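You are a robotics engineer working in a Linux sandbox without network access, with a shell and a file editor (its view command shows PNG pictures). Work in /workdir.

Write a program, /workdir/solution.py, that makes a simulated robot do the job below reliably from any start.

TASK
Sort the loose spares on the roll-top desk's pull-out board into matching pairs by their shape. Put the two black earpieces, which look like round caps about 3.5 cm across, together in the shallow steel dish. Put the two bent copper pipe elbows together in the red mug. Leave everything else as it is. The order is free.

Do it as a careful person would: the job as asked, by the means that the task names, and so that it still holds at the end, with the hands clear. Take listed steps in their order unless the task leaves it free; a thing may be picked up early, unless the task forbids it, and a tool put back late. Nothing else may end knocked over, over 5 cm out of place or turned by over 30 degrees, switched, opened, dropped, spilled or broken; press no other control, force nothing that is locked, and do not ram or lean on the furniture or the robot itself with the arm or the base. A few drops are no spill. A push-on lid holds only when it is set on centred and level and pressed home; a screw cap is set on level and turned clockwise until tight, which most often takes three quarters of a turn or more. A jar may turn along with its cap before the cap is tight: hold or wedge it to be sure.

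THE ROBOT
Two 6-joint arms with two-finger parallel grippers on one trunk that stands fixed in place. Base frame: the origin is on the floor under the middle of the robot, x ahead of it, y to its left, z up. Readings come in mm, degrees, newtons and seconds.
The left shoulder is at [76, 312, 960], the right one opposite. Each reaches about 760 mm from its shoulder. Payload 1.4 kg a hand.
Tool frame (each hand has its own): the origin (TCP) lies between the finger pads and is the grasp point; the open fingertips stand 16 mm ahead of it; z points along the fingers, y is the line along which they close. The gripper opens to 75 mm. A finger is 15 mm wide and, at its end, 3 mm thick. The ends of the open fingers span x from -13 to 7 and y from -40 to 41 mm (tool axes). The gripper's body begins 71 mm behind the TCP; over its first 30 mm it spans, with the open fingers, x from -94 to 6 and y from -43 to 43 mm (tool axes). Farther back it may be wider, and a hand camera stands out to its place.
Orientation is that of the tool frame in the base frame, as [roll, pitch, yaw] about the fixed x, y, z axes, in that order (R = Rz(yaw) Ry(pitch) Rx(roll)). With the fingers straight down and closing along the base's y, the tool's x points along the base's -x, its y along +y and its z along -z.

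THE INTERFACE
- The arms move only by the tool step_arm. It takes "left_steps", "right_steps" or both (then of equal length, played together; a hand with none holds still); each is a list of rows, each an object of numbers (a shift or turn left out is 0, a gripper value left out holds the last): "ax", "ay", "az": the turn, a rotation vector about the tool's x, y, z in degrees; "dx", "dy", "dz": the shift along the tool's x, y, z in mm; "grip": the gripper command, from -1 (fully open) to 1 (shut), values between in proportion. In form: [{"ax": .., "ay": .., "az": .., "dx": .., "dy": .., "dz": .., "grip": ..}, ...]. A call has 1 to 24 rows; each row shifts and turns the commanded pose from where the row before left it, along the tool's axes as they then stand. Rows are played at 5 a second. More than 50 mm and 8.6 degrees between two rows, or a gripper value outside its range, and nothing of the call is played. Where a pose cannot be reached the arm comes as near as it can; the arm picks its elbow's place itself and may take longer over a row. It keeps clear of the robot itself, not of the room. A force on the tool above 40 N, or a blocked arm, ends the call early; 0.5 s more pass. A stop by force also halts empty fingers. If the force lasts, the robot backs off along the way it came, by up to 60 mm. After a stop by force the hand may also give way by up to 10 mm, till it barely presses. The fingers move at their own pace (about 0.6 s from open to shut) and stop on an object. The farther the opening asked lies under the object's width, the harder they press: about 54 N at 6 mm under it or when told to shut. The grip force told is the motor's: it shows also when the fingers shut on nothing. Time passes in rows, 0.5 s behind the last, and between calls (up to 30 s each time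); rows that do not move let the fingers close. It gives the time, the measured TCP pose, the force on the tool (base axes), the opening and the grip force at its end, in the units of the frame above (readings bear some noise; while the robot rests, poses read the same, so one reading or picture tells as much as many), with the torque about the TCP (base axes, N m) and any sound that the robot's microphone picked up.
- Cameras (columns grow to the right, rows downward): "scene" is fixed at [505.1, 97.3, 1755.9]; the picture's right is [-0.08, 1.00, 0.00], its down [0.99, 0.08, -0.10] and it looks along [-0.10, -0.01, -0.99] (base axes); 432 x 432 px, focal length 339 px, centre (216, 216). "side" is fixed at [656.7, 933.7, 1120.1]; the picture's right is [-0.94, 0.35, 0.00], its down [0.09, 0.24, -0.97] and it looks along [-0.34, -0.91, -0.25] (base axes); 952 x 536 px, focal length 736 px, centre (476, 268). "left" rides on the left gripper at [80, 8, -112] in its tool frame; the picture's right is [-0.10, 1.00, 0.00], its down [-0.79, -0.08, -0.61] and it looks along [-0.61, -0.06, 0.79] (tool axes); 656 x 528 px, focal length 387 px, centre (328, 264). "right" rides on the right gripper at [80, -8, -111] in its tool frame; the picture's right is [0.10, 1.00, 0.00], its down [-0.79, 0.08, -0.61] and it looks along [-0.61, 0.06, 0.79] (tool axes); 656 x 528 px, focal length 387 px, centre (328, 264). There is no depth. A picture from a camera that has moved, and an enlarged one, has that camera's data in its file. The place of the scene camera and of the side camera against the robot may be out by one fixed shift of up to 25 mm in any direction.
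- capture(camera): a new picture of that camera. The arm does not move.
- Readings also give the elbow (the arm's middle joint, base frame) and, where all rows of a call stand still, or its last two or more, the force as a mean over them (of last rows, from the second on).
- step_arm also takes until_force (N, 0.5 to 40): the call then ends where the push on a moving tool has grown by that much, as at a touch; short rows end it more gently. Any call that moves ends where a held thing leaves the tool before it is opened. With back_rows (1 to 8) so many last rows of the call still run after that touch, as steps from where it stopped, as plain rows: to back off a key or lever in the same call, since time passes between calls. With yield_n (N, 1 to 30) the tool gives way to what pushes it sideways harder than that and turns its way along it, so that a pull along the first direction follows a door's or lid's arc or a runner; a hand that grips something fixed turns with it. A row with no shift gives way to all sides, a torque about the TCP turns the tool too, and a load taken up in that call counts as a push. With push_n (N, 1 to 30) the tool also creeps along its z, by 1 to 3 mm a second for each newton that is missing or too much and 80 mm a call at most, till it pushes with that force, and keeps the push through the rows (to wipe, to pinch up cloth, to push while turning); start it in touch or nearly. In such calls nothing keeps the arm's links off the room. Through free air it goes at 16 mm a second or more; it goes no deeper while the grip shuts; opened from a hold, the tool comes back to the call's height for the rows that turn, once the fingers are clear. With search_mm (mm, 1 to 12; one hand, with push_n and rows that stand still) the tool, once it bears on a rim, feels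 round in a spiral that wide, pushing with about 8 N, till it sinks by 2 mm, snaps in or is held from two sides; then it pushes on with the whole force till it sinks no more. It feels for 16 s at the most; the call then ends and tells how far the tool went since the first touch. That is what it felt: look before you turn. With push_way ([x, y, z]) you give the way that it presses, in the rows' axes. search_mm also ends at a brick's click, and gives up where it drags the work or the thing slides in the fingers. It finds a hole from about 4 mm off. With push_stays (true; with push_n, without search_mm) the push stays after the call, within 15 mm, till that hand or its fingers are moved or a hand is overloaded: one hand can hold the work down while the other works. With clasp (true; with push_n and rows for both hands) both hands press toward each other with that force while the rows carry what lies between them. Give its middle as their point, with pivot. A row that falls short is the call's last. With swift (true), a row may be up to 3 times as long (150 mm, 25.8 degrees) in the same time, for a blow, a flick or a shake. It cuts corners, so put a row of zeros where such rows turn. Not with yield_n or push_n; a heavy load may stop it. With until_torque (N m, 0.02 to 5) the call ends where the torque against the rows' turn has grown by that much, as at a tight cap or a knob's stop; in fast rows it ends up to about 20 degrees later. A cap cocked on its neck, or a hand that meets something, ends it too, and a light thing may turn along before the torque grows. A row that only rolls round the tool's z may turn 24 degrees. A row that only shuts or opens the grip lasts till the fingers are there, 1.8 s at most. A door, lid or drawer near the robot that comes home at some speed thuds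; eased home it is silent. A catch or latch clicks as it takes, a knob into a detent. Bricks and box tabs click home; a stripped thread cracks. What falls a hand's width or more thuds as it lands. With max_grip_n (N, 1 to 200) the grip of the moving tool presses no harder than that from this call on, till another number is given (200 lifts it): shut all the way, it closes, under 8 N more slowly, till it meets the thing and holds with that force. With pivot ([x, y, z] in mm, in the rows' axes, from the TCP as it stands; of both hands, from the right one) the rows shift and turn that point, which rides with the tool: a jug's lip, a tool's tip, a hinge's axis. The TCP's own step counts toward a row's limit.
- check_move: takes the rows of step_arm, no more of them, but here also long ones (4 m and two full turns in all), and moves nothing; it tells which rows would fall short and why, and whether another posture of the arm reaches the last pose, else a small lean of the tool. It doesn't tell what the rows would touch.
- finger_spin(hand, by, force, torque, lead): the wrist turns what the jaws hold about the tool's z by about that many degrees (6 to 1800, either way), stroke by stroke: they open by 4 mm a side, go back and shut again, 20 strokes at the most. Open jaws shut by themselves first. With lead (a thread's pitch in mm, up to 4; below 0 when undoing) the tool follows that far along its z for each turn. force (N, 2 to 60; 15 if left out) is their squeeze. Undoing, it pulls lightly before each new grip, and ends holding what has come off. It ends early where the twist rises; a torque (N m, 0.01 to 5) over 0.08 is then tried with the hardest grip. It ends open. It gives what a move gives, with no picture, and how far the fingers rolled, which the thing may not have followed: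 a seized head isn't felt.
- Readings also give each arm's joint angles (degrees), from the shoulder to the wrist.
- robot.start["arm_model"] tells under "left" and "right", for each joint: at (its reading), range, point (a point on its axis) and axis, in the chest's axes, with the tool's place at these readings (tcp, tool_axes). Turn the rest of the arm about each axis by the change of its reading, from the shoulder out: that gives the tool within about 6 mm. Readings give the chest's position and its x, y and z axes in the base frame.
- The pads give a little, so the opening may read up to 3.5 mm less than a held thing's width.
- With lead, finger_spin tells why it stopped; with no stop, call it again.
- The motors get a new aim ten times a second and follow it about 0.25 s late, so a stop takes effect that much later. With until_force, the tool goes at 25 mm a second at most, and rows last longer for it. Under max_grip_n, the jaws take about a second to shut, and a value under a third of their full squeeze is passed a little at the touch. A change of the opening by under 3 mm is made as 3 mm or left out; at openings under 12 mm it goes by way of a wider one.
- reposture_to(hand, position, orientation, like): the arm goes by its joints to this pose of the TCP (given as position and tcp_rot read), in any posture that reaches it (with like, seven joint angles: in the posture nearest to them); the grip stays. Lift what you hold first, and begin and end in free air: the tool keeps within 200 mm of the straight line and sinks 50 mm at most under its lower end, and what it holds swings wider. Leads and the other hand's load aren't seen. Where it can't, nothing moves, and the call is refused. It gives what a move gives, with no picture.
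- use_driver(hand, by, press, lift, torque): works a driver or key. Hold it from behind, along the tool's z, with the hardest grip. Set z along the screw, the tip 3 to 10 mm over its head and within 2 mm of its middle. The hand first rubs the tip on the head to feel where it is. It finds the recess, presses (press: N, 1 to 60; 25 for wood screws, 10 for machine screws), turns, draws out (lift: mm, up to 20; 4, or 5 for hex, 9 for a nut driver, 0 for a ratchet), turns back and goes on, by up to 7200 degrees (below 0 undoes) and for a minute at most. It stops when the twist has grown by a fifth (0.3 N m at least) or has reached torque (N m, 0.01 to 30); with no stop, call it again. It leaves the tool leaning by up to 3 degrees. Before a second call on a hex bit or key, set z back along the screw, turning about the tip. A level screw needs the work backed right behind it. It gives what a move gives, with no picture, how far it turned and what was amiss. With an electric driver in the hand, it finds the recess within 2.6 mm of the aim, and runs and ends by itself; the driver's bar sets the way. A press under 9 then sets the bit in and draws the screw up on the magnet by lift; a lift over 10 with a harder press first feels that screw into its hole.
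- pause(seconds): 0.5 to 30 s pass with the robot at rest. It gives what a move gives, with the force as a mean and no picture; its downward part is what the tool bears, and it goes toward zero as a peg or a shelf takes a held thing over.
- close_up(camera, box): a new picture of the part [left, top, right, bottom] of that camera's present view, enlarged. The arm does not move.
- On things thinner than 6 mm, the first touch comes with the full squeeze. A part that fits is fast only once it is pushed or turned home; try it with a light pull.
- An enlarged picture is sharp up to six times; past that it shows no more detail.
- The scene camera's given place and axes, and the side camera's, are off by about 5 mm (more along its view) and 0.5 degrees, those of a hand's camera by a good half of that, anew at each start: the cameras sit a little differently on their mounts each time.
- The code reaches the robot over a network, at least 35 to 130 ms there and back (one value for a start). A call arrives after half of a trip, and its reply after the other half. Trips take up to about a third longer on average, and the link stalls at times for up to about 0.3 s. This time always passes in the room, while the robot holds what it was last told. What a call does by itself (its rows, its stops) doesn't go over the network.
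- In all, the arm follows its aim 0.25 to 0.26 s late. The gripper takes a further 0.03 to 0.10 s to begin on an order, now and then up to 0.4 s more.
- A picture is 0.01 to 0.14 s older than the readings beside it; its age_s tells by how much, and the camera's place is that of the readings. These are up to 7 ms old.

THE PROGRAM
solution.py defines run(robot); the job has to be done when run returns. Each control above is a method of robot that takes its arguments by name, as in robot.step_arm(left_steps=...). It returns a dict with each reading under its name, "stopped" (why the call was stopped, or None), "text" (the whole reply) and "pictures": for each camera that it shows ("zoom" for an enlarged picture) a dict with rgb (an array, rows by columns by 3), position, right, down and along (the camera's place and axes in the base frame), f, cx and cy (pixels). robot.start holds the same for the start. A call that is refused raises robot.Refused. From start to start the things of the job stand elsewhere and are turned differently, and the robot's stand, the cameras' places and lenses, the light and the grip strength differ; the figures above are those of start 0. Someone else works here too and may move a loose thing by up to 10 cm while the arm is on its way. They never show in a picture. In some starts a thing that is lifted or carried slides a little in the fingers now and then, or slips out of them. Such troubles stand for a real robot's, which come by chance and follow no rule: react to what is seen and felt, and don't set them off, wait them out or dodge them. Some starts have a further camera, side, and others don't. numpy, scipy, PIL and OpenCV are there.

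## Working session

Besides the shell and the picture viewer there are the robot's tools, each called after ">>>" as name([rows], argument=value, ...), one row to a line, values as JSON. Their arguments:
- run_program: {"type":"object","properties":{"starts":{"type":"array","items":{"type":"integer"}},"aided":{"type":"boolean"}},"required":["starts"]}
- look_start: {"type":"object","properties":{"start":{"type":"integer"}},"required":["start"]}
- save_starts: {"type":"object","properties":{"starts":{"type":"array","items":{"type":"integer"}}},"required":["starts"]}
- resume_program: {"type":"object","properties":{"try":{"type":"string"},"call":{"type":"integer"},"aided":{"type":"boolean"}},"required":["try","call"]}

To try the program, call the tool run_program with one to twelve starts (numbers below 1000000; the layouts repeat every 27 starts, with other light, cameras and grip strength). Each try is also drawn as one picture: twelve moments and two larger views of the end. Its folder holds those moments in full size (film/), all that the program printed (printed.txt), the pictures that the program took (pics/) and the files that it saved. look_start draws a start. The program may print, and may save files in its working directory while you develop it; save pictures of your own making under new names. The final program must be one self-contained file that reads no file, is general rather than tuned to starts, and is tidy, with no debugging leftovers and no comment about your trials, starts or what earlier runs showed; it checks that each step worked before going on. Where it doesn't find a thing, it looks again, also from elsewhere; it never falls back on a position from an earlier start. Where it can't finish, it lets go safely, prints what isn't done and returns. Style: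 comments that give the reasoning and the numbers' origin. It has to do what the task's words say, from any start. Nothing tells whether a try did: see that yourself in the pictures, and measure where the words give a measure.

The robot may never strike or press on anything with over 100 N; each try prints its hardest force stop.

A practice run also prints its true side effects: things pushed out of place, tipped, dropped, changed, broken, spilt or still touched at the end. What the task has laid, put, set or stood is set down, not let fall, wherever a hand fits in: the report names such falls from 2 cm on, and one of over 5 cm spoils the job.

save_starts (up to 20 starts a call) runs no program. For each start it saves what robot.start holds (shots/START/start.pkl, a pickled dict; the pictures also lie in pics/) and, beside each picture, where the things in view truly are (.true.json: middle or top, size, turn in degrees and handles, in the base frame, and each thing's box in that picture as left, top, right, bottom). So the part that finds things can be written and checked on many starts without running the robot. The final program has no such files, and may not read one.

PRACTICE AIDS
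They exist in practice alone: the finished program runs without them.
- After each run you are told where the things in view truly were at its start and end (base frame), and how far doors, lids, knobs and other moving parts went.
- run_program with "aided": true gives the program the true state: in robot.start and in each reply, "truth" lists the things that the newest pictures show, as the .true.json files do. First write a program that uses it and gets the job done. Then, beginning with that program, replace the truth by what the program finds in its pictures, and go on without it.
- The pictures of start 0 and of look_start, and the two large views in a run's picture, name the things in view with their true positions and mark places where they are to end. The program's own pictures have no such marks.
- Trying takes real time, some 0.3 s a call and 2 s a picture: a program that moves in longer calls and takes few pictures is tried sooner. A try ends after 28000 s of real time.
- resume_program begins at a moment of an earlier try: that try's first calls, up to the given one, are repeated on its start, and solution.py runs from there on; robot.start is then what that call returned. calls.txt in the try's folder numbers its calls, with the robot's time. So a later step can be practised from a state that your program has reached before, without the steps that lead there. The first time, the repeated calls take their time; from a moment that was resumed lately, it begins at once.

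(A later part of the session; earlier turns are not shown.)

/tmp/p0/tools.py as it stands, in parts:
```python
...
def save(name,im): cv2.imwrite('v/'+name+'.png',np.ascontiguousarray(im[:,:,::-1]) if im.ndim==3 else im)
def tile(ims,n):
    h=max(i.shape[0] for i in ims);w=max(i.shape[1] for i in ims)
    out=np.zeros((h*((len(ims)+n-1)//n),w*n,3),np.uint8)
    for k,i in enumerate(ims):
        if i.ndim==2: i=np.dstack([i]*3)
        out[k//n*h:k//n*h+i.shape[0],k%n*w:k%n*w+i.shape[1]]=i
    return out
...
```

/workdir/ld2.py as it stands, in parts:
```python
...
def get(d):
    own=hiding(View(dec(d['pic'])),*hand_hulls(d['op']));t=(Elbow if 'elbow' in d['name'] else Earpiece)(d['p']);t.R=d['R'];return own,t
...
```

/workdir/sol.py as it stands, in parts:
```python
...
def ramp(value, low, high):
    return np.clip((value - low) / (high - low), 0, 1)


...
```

View /workdir/v/a.png

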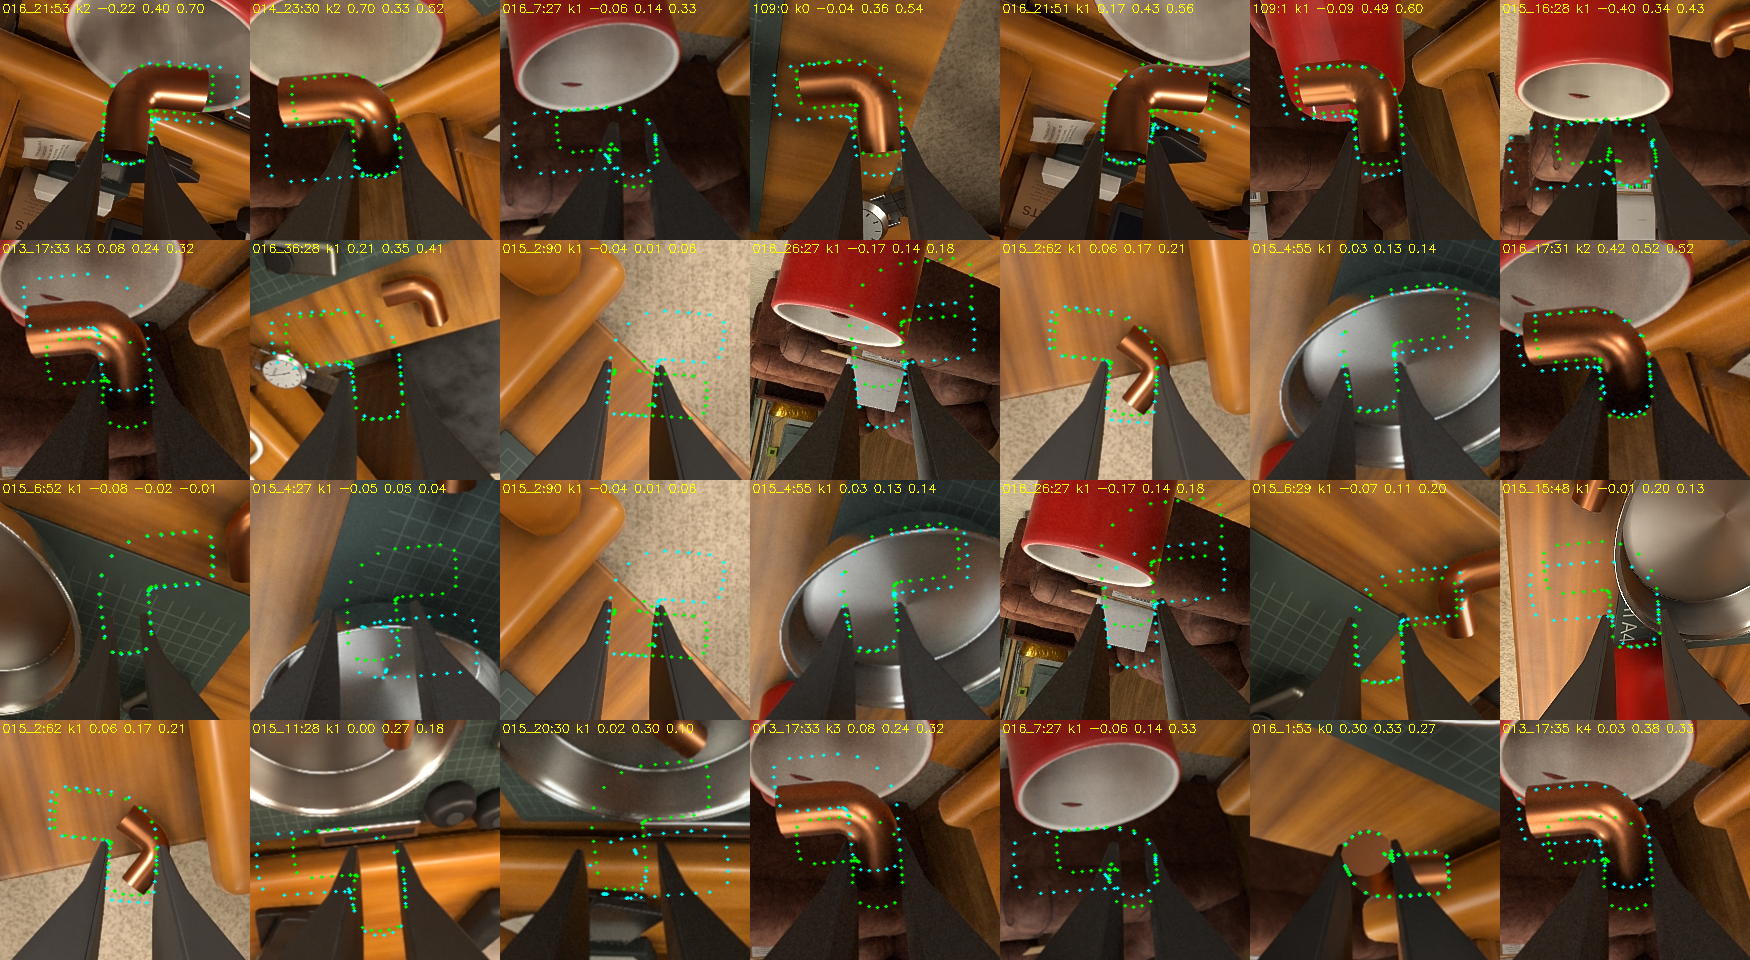

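```bash
cd /workdir && cat > ld3.py <<'E'
from ld2 import *
ims=[[],[],[]]
for tag in ('016_21:53','014_23:30','109:0','109:1','013_17:33','016_1:53','013_13:30'):
    d=[d for d in D if d['tag']==tag][0];own,t=get(d)
    for k,x in enumerate((own.rgb,own.red,own.yellow)):
        im=x if k==0 else cv2.applyColorMap((255*ramp(x,-0.1,1.1)).astype(np.uint8),cv2.COLORMAP_TURBO)[...,::-1]
        ims[k].append(im[50:290,40:290].copy())
save('a',tile(sum(ims,[]),7))
E
python3 ld3.py
```

```text
(no output)
```

View /workdir/v/a.png

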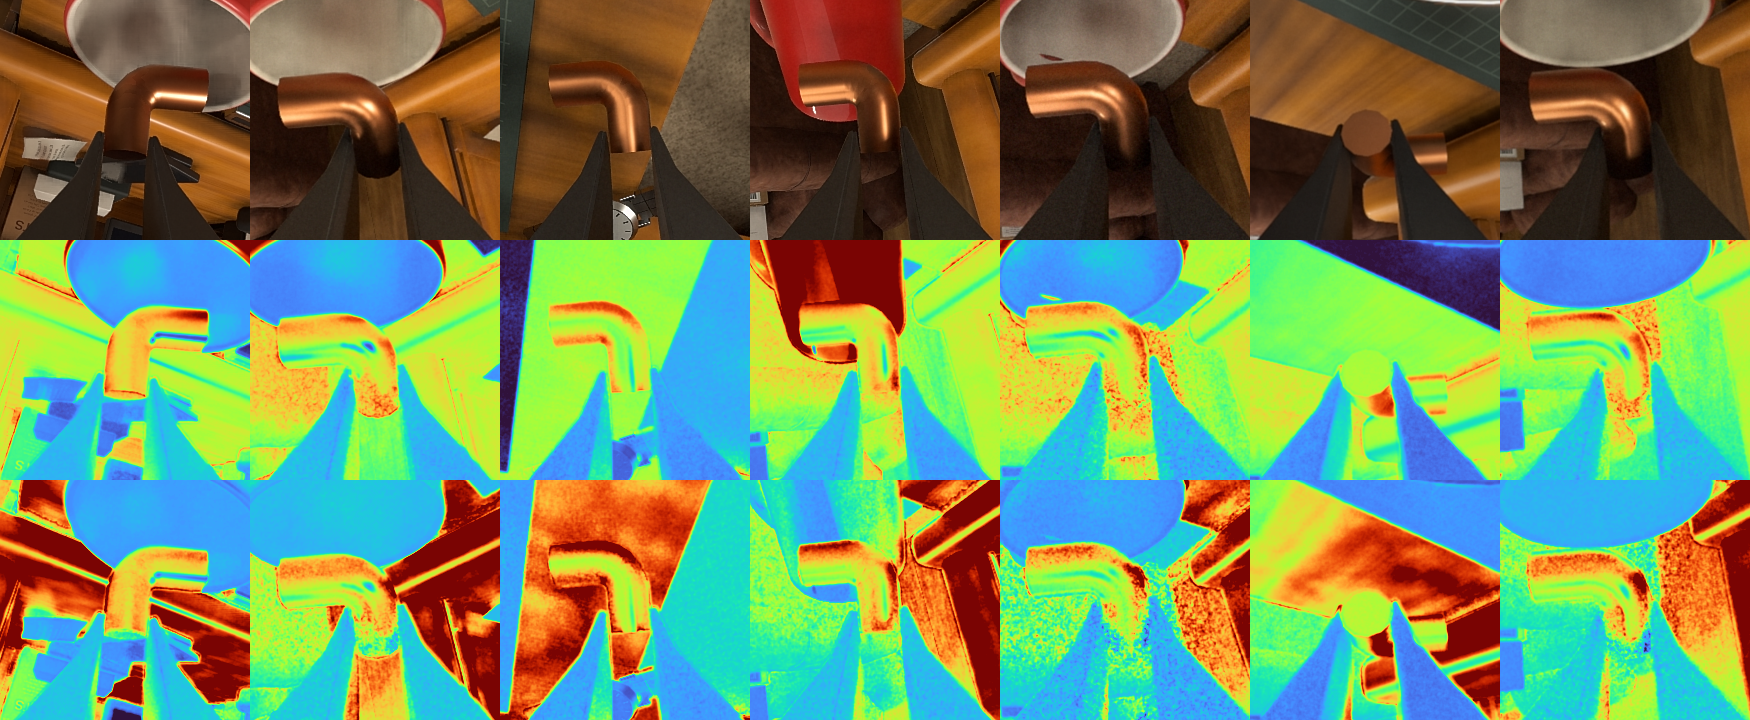

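```bash
cd /workdir; ls; wc -l src/*.py; cat fin.sh mk.sh build.py
```

```text
al.py
build.py
ck.py
cm.py
dev.py
em.py
ev.py
ev2.py
explib.py
fin.sh
final.py
fitE.py
fr.py
fr2.py
ft.py
ft2.py
ft3.py
ft4.py
ft5.py
ft6.py
ft7.py
ft8.py
ft9.py
hh.py
hh2.py
hh3.py
inn.py
kin.py
lag.py
ld.py
ld2.py
ld3.py
mg.py
mk.sh
mkset.py
mont.py
nl.py
ns.py
pics
plan0.py
reg0.py
reg1.py
reg2.py
reg3.py
replay.py
rp.py
rp2.py
rp3.py
runs
rv.py
shots
sl.py
slip.py
sol.py
solution.py
src
start0
sub.py
t1.py
t2.py
t3.py
t4.py
tab.py
tools.py
tops.py
u1.py
u2.py
u3.py
u4.py
v
vis0.py
way.py
  116 src/a_head.py
  119 src/b_arm.py
  105 src/c_view.py
   79 src/d_board.py
  454 src/e_things.py
  111 src/g_chart.py
  296 src/h_plan.py
  266 src/i_control.py
  294 src/j_job.py
 1840 total
cd /workdir && python3 build.py && grep -v '^ *note(' sol.py > final.py && python3 -c "import final"
cd /workdir && python3 build.py && cat sol.py dev.py > solution.py && python3 -c "import solution"
import glob,sys
src=''.join(open(f).read() for f in sorted(glob.glob('/workdir/src/*.py')))
open('/workdir/sol.py','w').write(src.rstrip()+'\n')
```

```bash
cd /workdir; cat src/a_head.py src/b_arm.py
```

```text
"""Sorts the spares on the pull-out board: earpieces into the dish, elbows into the mug.

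How it works
  * The scene camera's close-ups are joined into one picture from above. It gives the
    places of all things, and serves as a map of the board's grain and the mat's grid.
  * The joint readings miss the hand's true pose by degrees, so each hand picture is laid
    over that map. This tells where the hand really is, and the readings are corrected.
  * With its fingers straight down an arm reaches only the front of the board. Every grasp
    and release is therefore chosen among many leaning poses, by reach and by clearance
    between a point model of the hand and a model of the desk and the things on it.
  * The thing is looked at again just before it is taken, and so is its container before
    it is let go. After each thing the board is surveyed anew, and what is left is done next.

Units are mm, degrees and newtons, in the base frame as the scene camera gives it.
"""
import copy
from itertools import islice
from types import SimpleNamespace

import cv2
import numpy as np
from scipy.spatial.transform import Rotation


class Interrupted(Exception):
    """A step did not go as planned and has to be begun anew."""


# ---------------------------------------------------------------- small geometry

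UP = np.array([0.0, 0.0, 1.0])


def rot(axis, degrees):
    """Rotation matrices about axis 0, 1 or 2, for any array of angles."""
    angle = np.radians(np.asarray(degrees, float))
    i, j = (axis + 1) % 3, (axis + 2) % 3
    R = np.zeros(angle.shape + (3, 3))
    R[..., axis, axis] = 1
    R[..., i, i] = R[..., j, j] = np.cos(angle)
    R[..., j, i] = np.sin(angle)
    R[..., i, j] = -np.sin(angle)
    return R


def turn(vector):
    """Rotation matrices from rotation vectors in degrees."""
    return Rotation.from_rotvec(vector, degrees=True).as_matrix()


def turn_of(R):
    return Rotation.from_matrix(R).as_rotvec(degrees=True)


def norm(v):
    return np.sqrt(np.einsum("...i,...i->...", v, v))


def unit(v):
    return v / (norm(v)[..., None] + 1e-9)


def apply(R, v):
    """R times v, for stacks of either."""
    return np.einsum("...ij,...j->...i", R, v)


def placed(points, p, R):
    """Points of a body at each of the poses p, R."""
    return points @ np.swapaxes(R, -1, -2) + p[..., None, :]


def combinations(*values):
    """All combinations of the values, one column for each argument."""
    return np.stack(np.meshgrid(*values, indexing="ij"), -1).reshape(-1, len(values)).astype(float)


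def ring(rx, ry, z, count=24):
    angle = np.arange(count) * 2 * np.pi / count
    return np.column_stack([rx * np.cos(angle), ry * np.sin(angle), np.full(count, z)])


def climb(score, x, steps, rounds=4):
    """Pattern search: the nearby x of highest score, with the steps halved each round."""
    x, steps = np.array(x, float), np.array(steps, float)
    moves = combinations(*[(0, -1, 1)] * len(x))
    for _ in range(rounds):
        for _ in range(12):
            scores = score(x + moves * steps)
            best = int(np.argmax(scores))
            x = x + moves[best] * steps
            if best == 0:
                break
        steps = steps / 2
    return x, float(scores[best])


def search(cost, low, high):
    """The x of least cost in a box: random samples, then ever closer ones around the best."""
    random = np.random.default_rng(0)
    low, high = np.array(low, float), np.array(high, float)
    x = random.uniform(low, high, (24000, len(low)))
    costs = cost(x)
    for spread in (0.12, 0.08, 0.06, 0.04, 0.025, 0.015):
        best = np.argsort(costs)[:24]
        new = x[random.choice(best, 700)] + spread * (high - low) * random.normal(size=(700, len(low)))
        new = np.clip(new, low, high)
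        x, costs = np.concatenate([x[best], new]), np.concatenate([costs[best], cost(new)])
    return x[np.argmin(costs)], float(costs.min())


def short_of(value, wanted, scale):
    """The cost of a value under the wanted one: 1 for a shortfall of scale, and growing by the square."""
    return (np.maximum(wanted - value, 0) / scale) ** 2


# ---------------------------------------------------------------- arm and hand
# Link sizes and joint ranges are those of robot.start["arm_model"], without its idle third
# joint: base, shoulder, elbow, wrist pitch, wrist yaw, roll. The two arms mirror each other.

SIDE = {"left": 1, "right": -1}
JOINT_LOW = np.array([-148, -88, 20, -88, 2, -118.0])   # the elbow is straight at 13.8
JOINT_HIGH = np.array([173, 118, 175, 88, 178, 118.0])
SHOULDER_OUT, UPPER_ARM, FOREARM, WRIST = 20.0, 264.0, np.array([-60.0, 0, 245]), 73.8
WRIST_TO_TCP = np.array([44.0, 0, 166.5])
FINGERS_DOWN = np.diag([-1.0, 1, -1])
FULL_OPENING = 75.0


def arm_base(hand):
    return np.array([60.0, 300 * SIDE[hand], 960])


def forward(hand, q):
    """The tool's pose at the joint angles q."""
    side = SIDE[hand]
    base = rot(2, -side * q[..., 0])
    upper = base @ rot(1, q[..., 1])
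    fore = upper @ rot(1, q[..., 2])
    wrist = fore @ rot(1, q[..., 3])
    R = wrist @ rot(1, -180) @ rot(0, side * (q[..., 4] - 90)) @ rot(2, side * q[..., 5]) @ FINGERS_DOWN
    p = (arm_base(hand) + SHOULDER_OUT * base[..., 0] + UPPER_ARM * upper[..., 2] + fore @ FOREARM
         + WRIST * wrist[..., 2] + R @ WRIST_TO_TCP)
    return p, R


def wrist_at(hand, p, R):
    """The arm's heading, the wrist's three angles, and its place out and up from the shoulder."""
    wrist = p - R @ WRIST_TO_TCP - arm_base(hand)
    heading = np.degrees(np.arctan2(wrist[..., 1], wrist[..., 0]))
    M = rot(2, -heading) @ R @ FINGERS_DOWN
    pitch = np.arctan2(M[..., 0, 2], M[..., 2, 2]) + np.pi
    yaw = np.arcsin(np.clip(-M[..., 1, 2], -1, 1))
    roll = np.arctan2(M[..., 1, 0], M[..., 1, 1])
    out = norm(wrist[..., :2]) - SHOULDER_OUT - WRIST * np.sin(pitch)
    return heading, pitch, yaw, roll, out, wrist[..., 2] - WRIST * np.cos(pitch)


def inverse(hand, p, R):
    """The joint angles of a pose; NaN where the arm is too short."""
    heading, pitch, yaw, roll, out, up = wrist_at(hand, p, R)
    side, length = SIDE[hand], norm(FOREARM)
    cosine = (out ** 2 + up ** 2 - UPPER_ARM ** 2 - length ** 2) / (2 * UPPER_ARM * length)
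    bend = np.arccos(np.where(np.abs(cosine) <= 1, cosine, np.nan))
    shoulder = np.arctan2(out, up) - np.arctan2(length * np.sin(bend), UPPER_ARM + length * np.cos(bend))
    elbow = bend + np.arctan2(-FOREARM[0], FOREARM[2])
    angles = np.degrees([shoulder, elbow, pitch - shoulder - elbow, np.pi / 2 + side * yaw, side * roll])
    return np.stack([-side * heading, *angles], -1)


def joint_margin(q):
    """Degrees to the nearest joint limit; far below zero for a pose out of reach."""
    return np.nan_to_num(np.minimum(q - JOINT_LOW, JOINT_HIGH - q).min(-1), nan=-99)


# A finger is a wedge, measured in pictures from the side: its edge toward the camera is
# straight, at x = 7. Rows: z in the tool frame, x of the slanting edge, thickness.
FINGER = np.array([(-70, -95, 22), (-56, -95, 22), (-47, -95, 19), (-41, -75, 17), (-34, -57, 14),
                   (-24, -44, 11.4), (-12, -33, 6.8), (8, -13, 3.3), (16, -4, 1.6)])
FINGER_FRONT, FINGER_TIP = 7.0, 16.0
BODY = combinations((-94, 7), (-43, 43), (-101, -66))


def finger_points(spacing):
    """Points on the skin of the finger on the +y side, with its pad at y = 0."""
    points = []
    z = FINGER_TIP
    while z > FINGER[0, 0]:
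        back, thickness = (np.interp(z, FINGER[:, 0], FINGER[:, i]) for i in (1, 2))
        step = spacing * (1 + (FINGER_TIP - z) / 50)  # finest at the tips, where room is tightest
        xs = np.linspace(back, FINGER_FRONT, int((FINGER_FRONT - back) / (1.5 * step)) + 2)
        points += [(x, thickness, z) for x in xs] + [(x, 0, z) for x in xs[[0, -1]]]
        z -= step
    points = np.array(points)
    points[:, 0] = np.minimum(points[:, 0], 4 + 0.7 * (FINGER_TIP - points[:, 2]))  # the corner is rounded
    return points


def pad_margin(point):
    """How far a point of the tool frame lies inside the outline of the pads."""
    x, _, z = np.moveaxis(point, -1, 0)
    return np.minimum(np.minimum(FINGER_FRONT - x, FINGER_TIP - z), (x - z + 21) / np.sqrt(2))


def body_points(hand, spacing):
    """Points on the gripper's body, its motor, the wrist, and the camera on its rod."""
    box = combinations(*[np.linspace(low, high, int((high - low) / spacing) + 2)
                         for low, high in zip(BODY[0], BODY[-1])])
    shell = box[np.any((box == BODY[0]) | (box == BODY[-1]), 1)]
    motor = [ring(36, 36, z, 8) + (-44, 0, 0) for z in (-120, -160, -200)]
    camera = np.array([83, 8 * SIDE[hand], -115])
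    rod = [np.array([-10, 0, -125]) * (1 - t) + camera * t + (0, y, 7) for t in (0.3, 0.5, 0.7) for y in (-6, 6)]
    return np.concatenate([shell, *motor, rod, camera + combinations(*[(-12, 12)] * 3) @ rot(1, 37.7)])


class HandShape:
    def __init__(self, hand, spacing):
        self.finger, self.body = finger_points(spacing), body_points(hand, 4 * spacing)

    def fingers(self, opening):
        """The points of both fingers, for one opening or for an array of them."""
        one = self.finger + np.multiply.outer(opening, [(0, 0.5, 0)])
        return np.concatenate([one, one * (1, -1, 1)], -2)


def hand_hulls(opening):
    """Convex parts, in the tool frame, that together cover what the hand camera sees of the hand."""
    hulls = [BODY]
    for side in (1, -1):
        for levels in (FINGER[:7], FINGER[6:]):
            hulls.append(np.array([(x, side * (opening / 2 + y), z) for z, back, thickness in levels
                                   for x in (back, FINGER_FRONT) for y in (0, thickness)]))
    return hulls
```

```bash
cd /workdir; cat src/c_view.py src/d_board.py
```

```text
# ---------------------------------------------------------------- pictures

def blur(image, sigma):
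    return cv2.GaussianBlur(np.asarray(image, np.float32), (0, 0), sigma)


def disc(radius):
    return cv2.getStructuringElement(cv2.MORPH_ELLIPSE, (2 * int(radius) + 1,) * 2)


def grown(mask, radius):
    return cv2.dilate(mask.astype(np.uint8), disc(radius)) > 0


def shrunk(mask, radius):
    return cv2.erode(mask.astype(np.uint8), disc(radius)) > 0


def ramp(value, low, high):
    return np.clip((value - low) / (high - low), 0, 1)


def fill_hull(mask, pixels, value):
    hull = cv2.convexHull(np.clip(pixels.reshape(-1, 2), -8000, 8000).round().astype(np.int32))
    cv2.fillConvexPoly(mask, hull, value)


def plane_grid(centre, half_x, half_y, step):
    """Points of a level plane, rows along x and columns along y."""
    x, y = np.meshgrid(np.arange(-half_x, half_x, step), np.arange(-half_y, half_y, step), indexing="ij")
    return np.dstack([x, y, 0 * x]) + centre


class View:
    """A picture with its camera.

    Colours are judged by "red" = log(R / G), which shading leaves alone. Against grey things
    the mat lies about 0.16 lower, the wood 0.3 higher, copper 0.6 and the mug 0.7 or more.
    "yellow" = log(G / B) tells copper from the mug's glaze, "grey" is the log of the
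    brightness, and "free" marks the pixels that show the room and not the hand.
    """

    def __init__(self, picture):
        self.rgb = picture["rgb"]
        self.pos = np.array(picture["position"], float)
        axes = np.column_stack([picture["right"], picture["down"], picture["along"]])
        self.R = Rotation.from_matrix(axes).as_matrix()
        self.f = picture["f"]
        self.centre = np.array([picture["cx"], picture["cy"]]) - 0.5
        self.size = np.array(self.rgb.shape[1::-1])
        # The 6 counts that are added keep the grain of dark pixels from blowing up in the log.
        smooth = blur(self.rgb, 0.7) + 6
        self.red = np.log(smooth[..., 0] / smooth[..., 1])
        self.yellow = np.log(smooth[..., 1] / smooth[..., 2])
        self.grey = np.log(smooth.mean(2))
        self.free = np.ones(self.red.shape, np.float32)

    def glaze(self):
        """1 where the picture shows the mug's red, which has less yellow in it than wood or copper."""
        return ramp(self.red - self.yellow, 0.35, 0.6)

    def moved(self, pivot, x):
        """A copy whose camera is turned by x[3:] about the pivot and shifted by x[:3]."""
        view = copy.copy(self)
        view.pos, view.R = pivot + x[:3] + turn(x[3:]) @ (self.pos - pivot), turn(x[3:]) @ self.R
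        return view

    def project(self, points):
        local = (points - self.pos) @ self.R
        return self.centre + self.f * local[..., :2] / np.maximum(local[..., 2:], 1)

    def sample(self, points, *images):
        """The images' values where the points (a 2-d array of them) show; 0 outside."""
        pixels = self.project(points).astype(np.float32)
        return [cv2.remap(image, pixels, None, cv2.INTER_LINEAR) for image in images]


def close_up(robot, view, point, half):
    """An enlarged scene picture that shows half mm to each side of the point."""
    middle = view.project(point)
    reach = half * view.f / norm(point - view.pos)
    low = np.clip(middle - reach, 0, view.size - 2 * reach - 1)
    box = [int(v) for v in (*low, *(low + 2 * reach))]
    return View(robot.close_up(camera="scene", box=box)["pictures"]["zoom"])


def joined(views, centre, step=0.6):
    """One picture straight down from the place that the views share, step mm to the pixel."""
    points = plane_grid(centre, 210, 300, step)
    colour = np.zeros(points.shape, np.float32)
    total = np.zeros(points.shape[:2], np.float32)
    for view in views:
        pixels = view.project(points)
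        # Seams are blended over 30 px, and an enlarged picture outweighs the whole one.
        weight = np.clip(np.minimum(pixels, view.size - 1 - pixels).min(-1), 0, 30) * (view.f / 1000) ** 4
        colour += view.sample(points, view.rgb)[0] * weight[..., None]
        total += weight
    pos = views[0].pos
    cy, cx = (pos - points[0, 0])[:2] / step + 0.5
    top = View(dict(rgb=colour / (total[..., None] + 1e-9), position=pos, right=(0, 1, 0), down=(1, 0, 0),
                    along=(0, 0, -1), f=(pos[2] - centre[2]) / step, cx=cx, cy=cy))
    top.free = shrunk(total > 0, 3).astype(np.float32)
    return top


# ---------------------------------------------------------------- the board

DESK_HEIGHT_GUESS = 740  # a usual desk height; it only aims the first close-ups
GRID_PITCH = 10.0        # the cutting mat's centimetre grid
MAT_THICKNESS = 3.0
DESK_EDGE = 276.0        # from the board's front edge to the desk top that overhangs it, as measured


def find_mat(robot):
    """The mat's rough middle: a green patch of about A4 size with red wood around it."""
    view = View(robot.capture(camera="scene")["pictures"]["scene"])
    points = plane_grid(np.array([575, 0, DESK_HEIGHT_GUESS]), 400, 600, 5)
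    red, free = view.sample(points, view.red, view.free)
    red = np.where(free > 0.99, red, np.median(view.red))
    contrast = cv2.blur(red, (90, 62)) - cv2.blur(red, (58, 40))
    if contrast.max() < 0.11:  # half of what the mat gives
        raise Interrupted("the scene camera does not show the mat")
    return points.reshape(-1, 3)[np.argmax(contrast)]


def look_from_above(robot, mat):
    """Six close-ups, which cover the board however the camera is turned, joined to one picture."""
    whole = View(robot.capture(camera="scene")["pictures"]["scene"])
    tiles = [close_up(robot, whole, mat + (dx, dy, 0), 122) for dx in (-105, 65) for dy in (-185, -10, 165)]
    return joined([whole] + tiles, mat + (-20, -10, 0))


class Board:
    """Height, place and edges of the board. Its own frame starts at the front right corner."""

    def __init__(self, top, mat):
        points = plane_grid(mat, 100, 145, 0.5)
        red, grey = top.sample(points, top.red, top.grey)
        self.mat_red = float(np.percentile(red, 25))
        green = shrunk(red < self.mat_red + 0.08, 4)
        self.mat_grey = float(np.median(grey[green]))
        # The camera's height is known only to 3 cm; the grid's apparent pitch gives it to 1 mm.
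        lines = np.clip(grey - blur(grey, 4), -0.1, 0.3) * green
        spectrum = np.abs(np.fft.rfft2(lines - lines[green].mean() * green, (2048, 2048)))
        fx, fy = np.meshgrid(np.fft.fftfreq(2048, 0.5), np.fft.rfftfreq(2048, 0.5), indexing="ij")
        frequency = np.hypot(fx, fy) * GRID_PITCH / 3  # the third harmonic is the more exact
        power = spectrum ** 2 * (np.abs(frequency - 1) < 0.08)
        power *= power > 0.2 * power.max()
        scale = (power * frequency).sum() / power.sum()
        self.mat = top.pos + (mat - top.pos) * scale
        self.mat_z = self.mat[2]
        self.z = self.mat_z - MAT_THICKNESS

        points = plane_grid(self.mat - (0, 0, MAT_THICKNESS), 215, 300, 1.0)
        red, free = top.sample(points, top.red, top.free)
        rise_x, rise_y = np.gradient(blur(np.minimum(red, self.mat_red + 0.5), 1.5))
        seen = shrunk(free > 0.99, 6)
        rise_x, rise_y = rise_x * seen, rise_y * seen
        # An edge is where the red rises from floor to wood along most of a line outside the mat.
        front = [points[np.argmax(np.median(rise_x[:105, c - 70:c + 70], 1)), c] for c in (190, 400)]
        self.R = rot(2, np.degrees(np.arctan2(front[0][0] - front[1][0], front[1][1] - front[0][1])))
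        right = points[170, np.argmax(np.median(rise_y[60:280, :145], 0))]
        left = points[170, 455 + np.argmin(np.median(rise_y[60:280, 455:], 0))]
        self.corner = right + self.R[:, 0] * ((front[0] - right) @ self.R[:, 0])
        self.width = float((left - right) @ self.R[:, 1])
        self.wood_red = float(np.median(red[int(front[0][0] - points[0, 0, 0]) + 10:, 150:450][:40]))

    def local(self, points):
        return (points - self.corner) @ self.R

    def point(self, local):
        return np.asarray(local, float) @ self.R.T + self.corner

    def inside(self, points):
        """How far the points lie inside the edges of the board's open part."""
        x, y, _ = np.moveaxis(self.local(points), -1, 0)
        return np.minimum(np.minimum(x, DESK_EDGE - x), np.minimum(y, self.width - y))

    def surface_height(self, point, dish):
        if dish and dish.off_axis(point) < dish.sighted_radius:
            return dish.floor
        return self.mat_z if np.all(np.abs(self.local(point) - self.local(self.mat))[:2] < (100, 145)) else self.z
```

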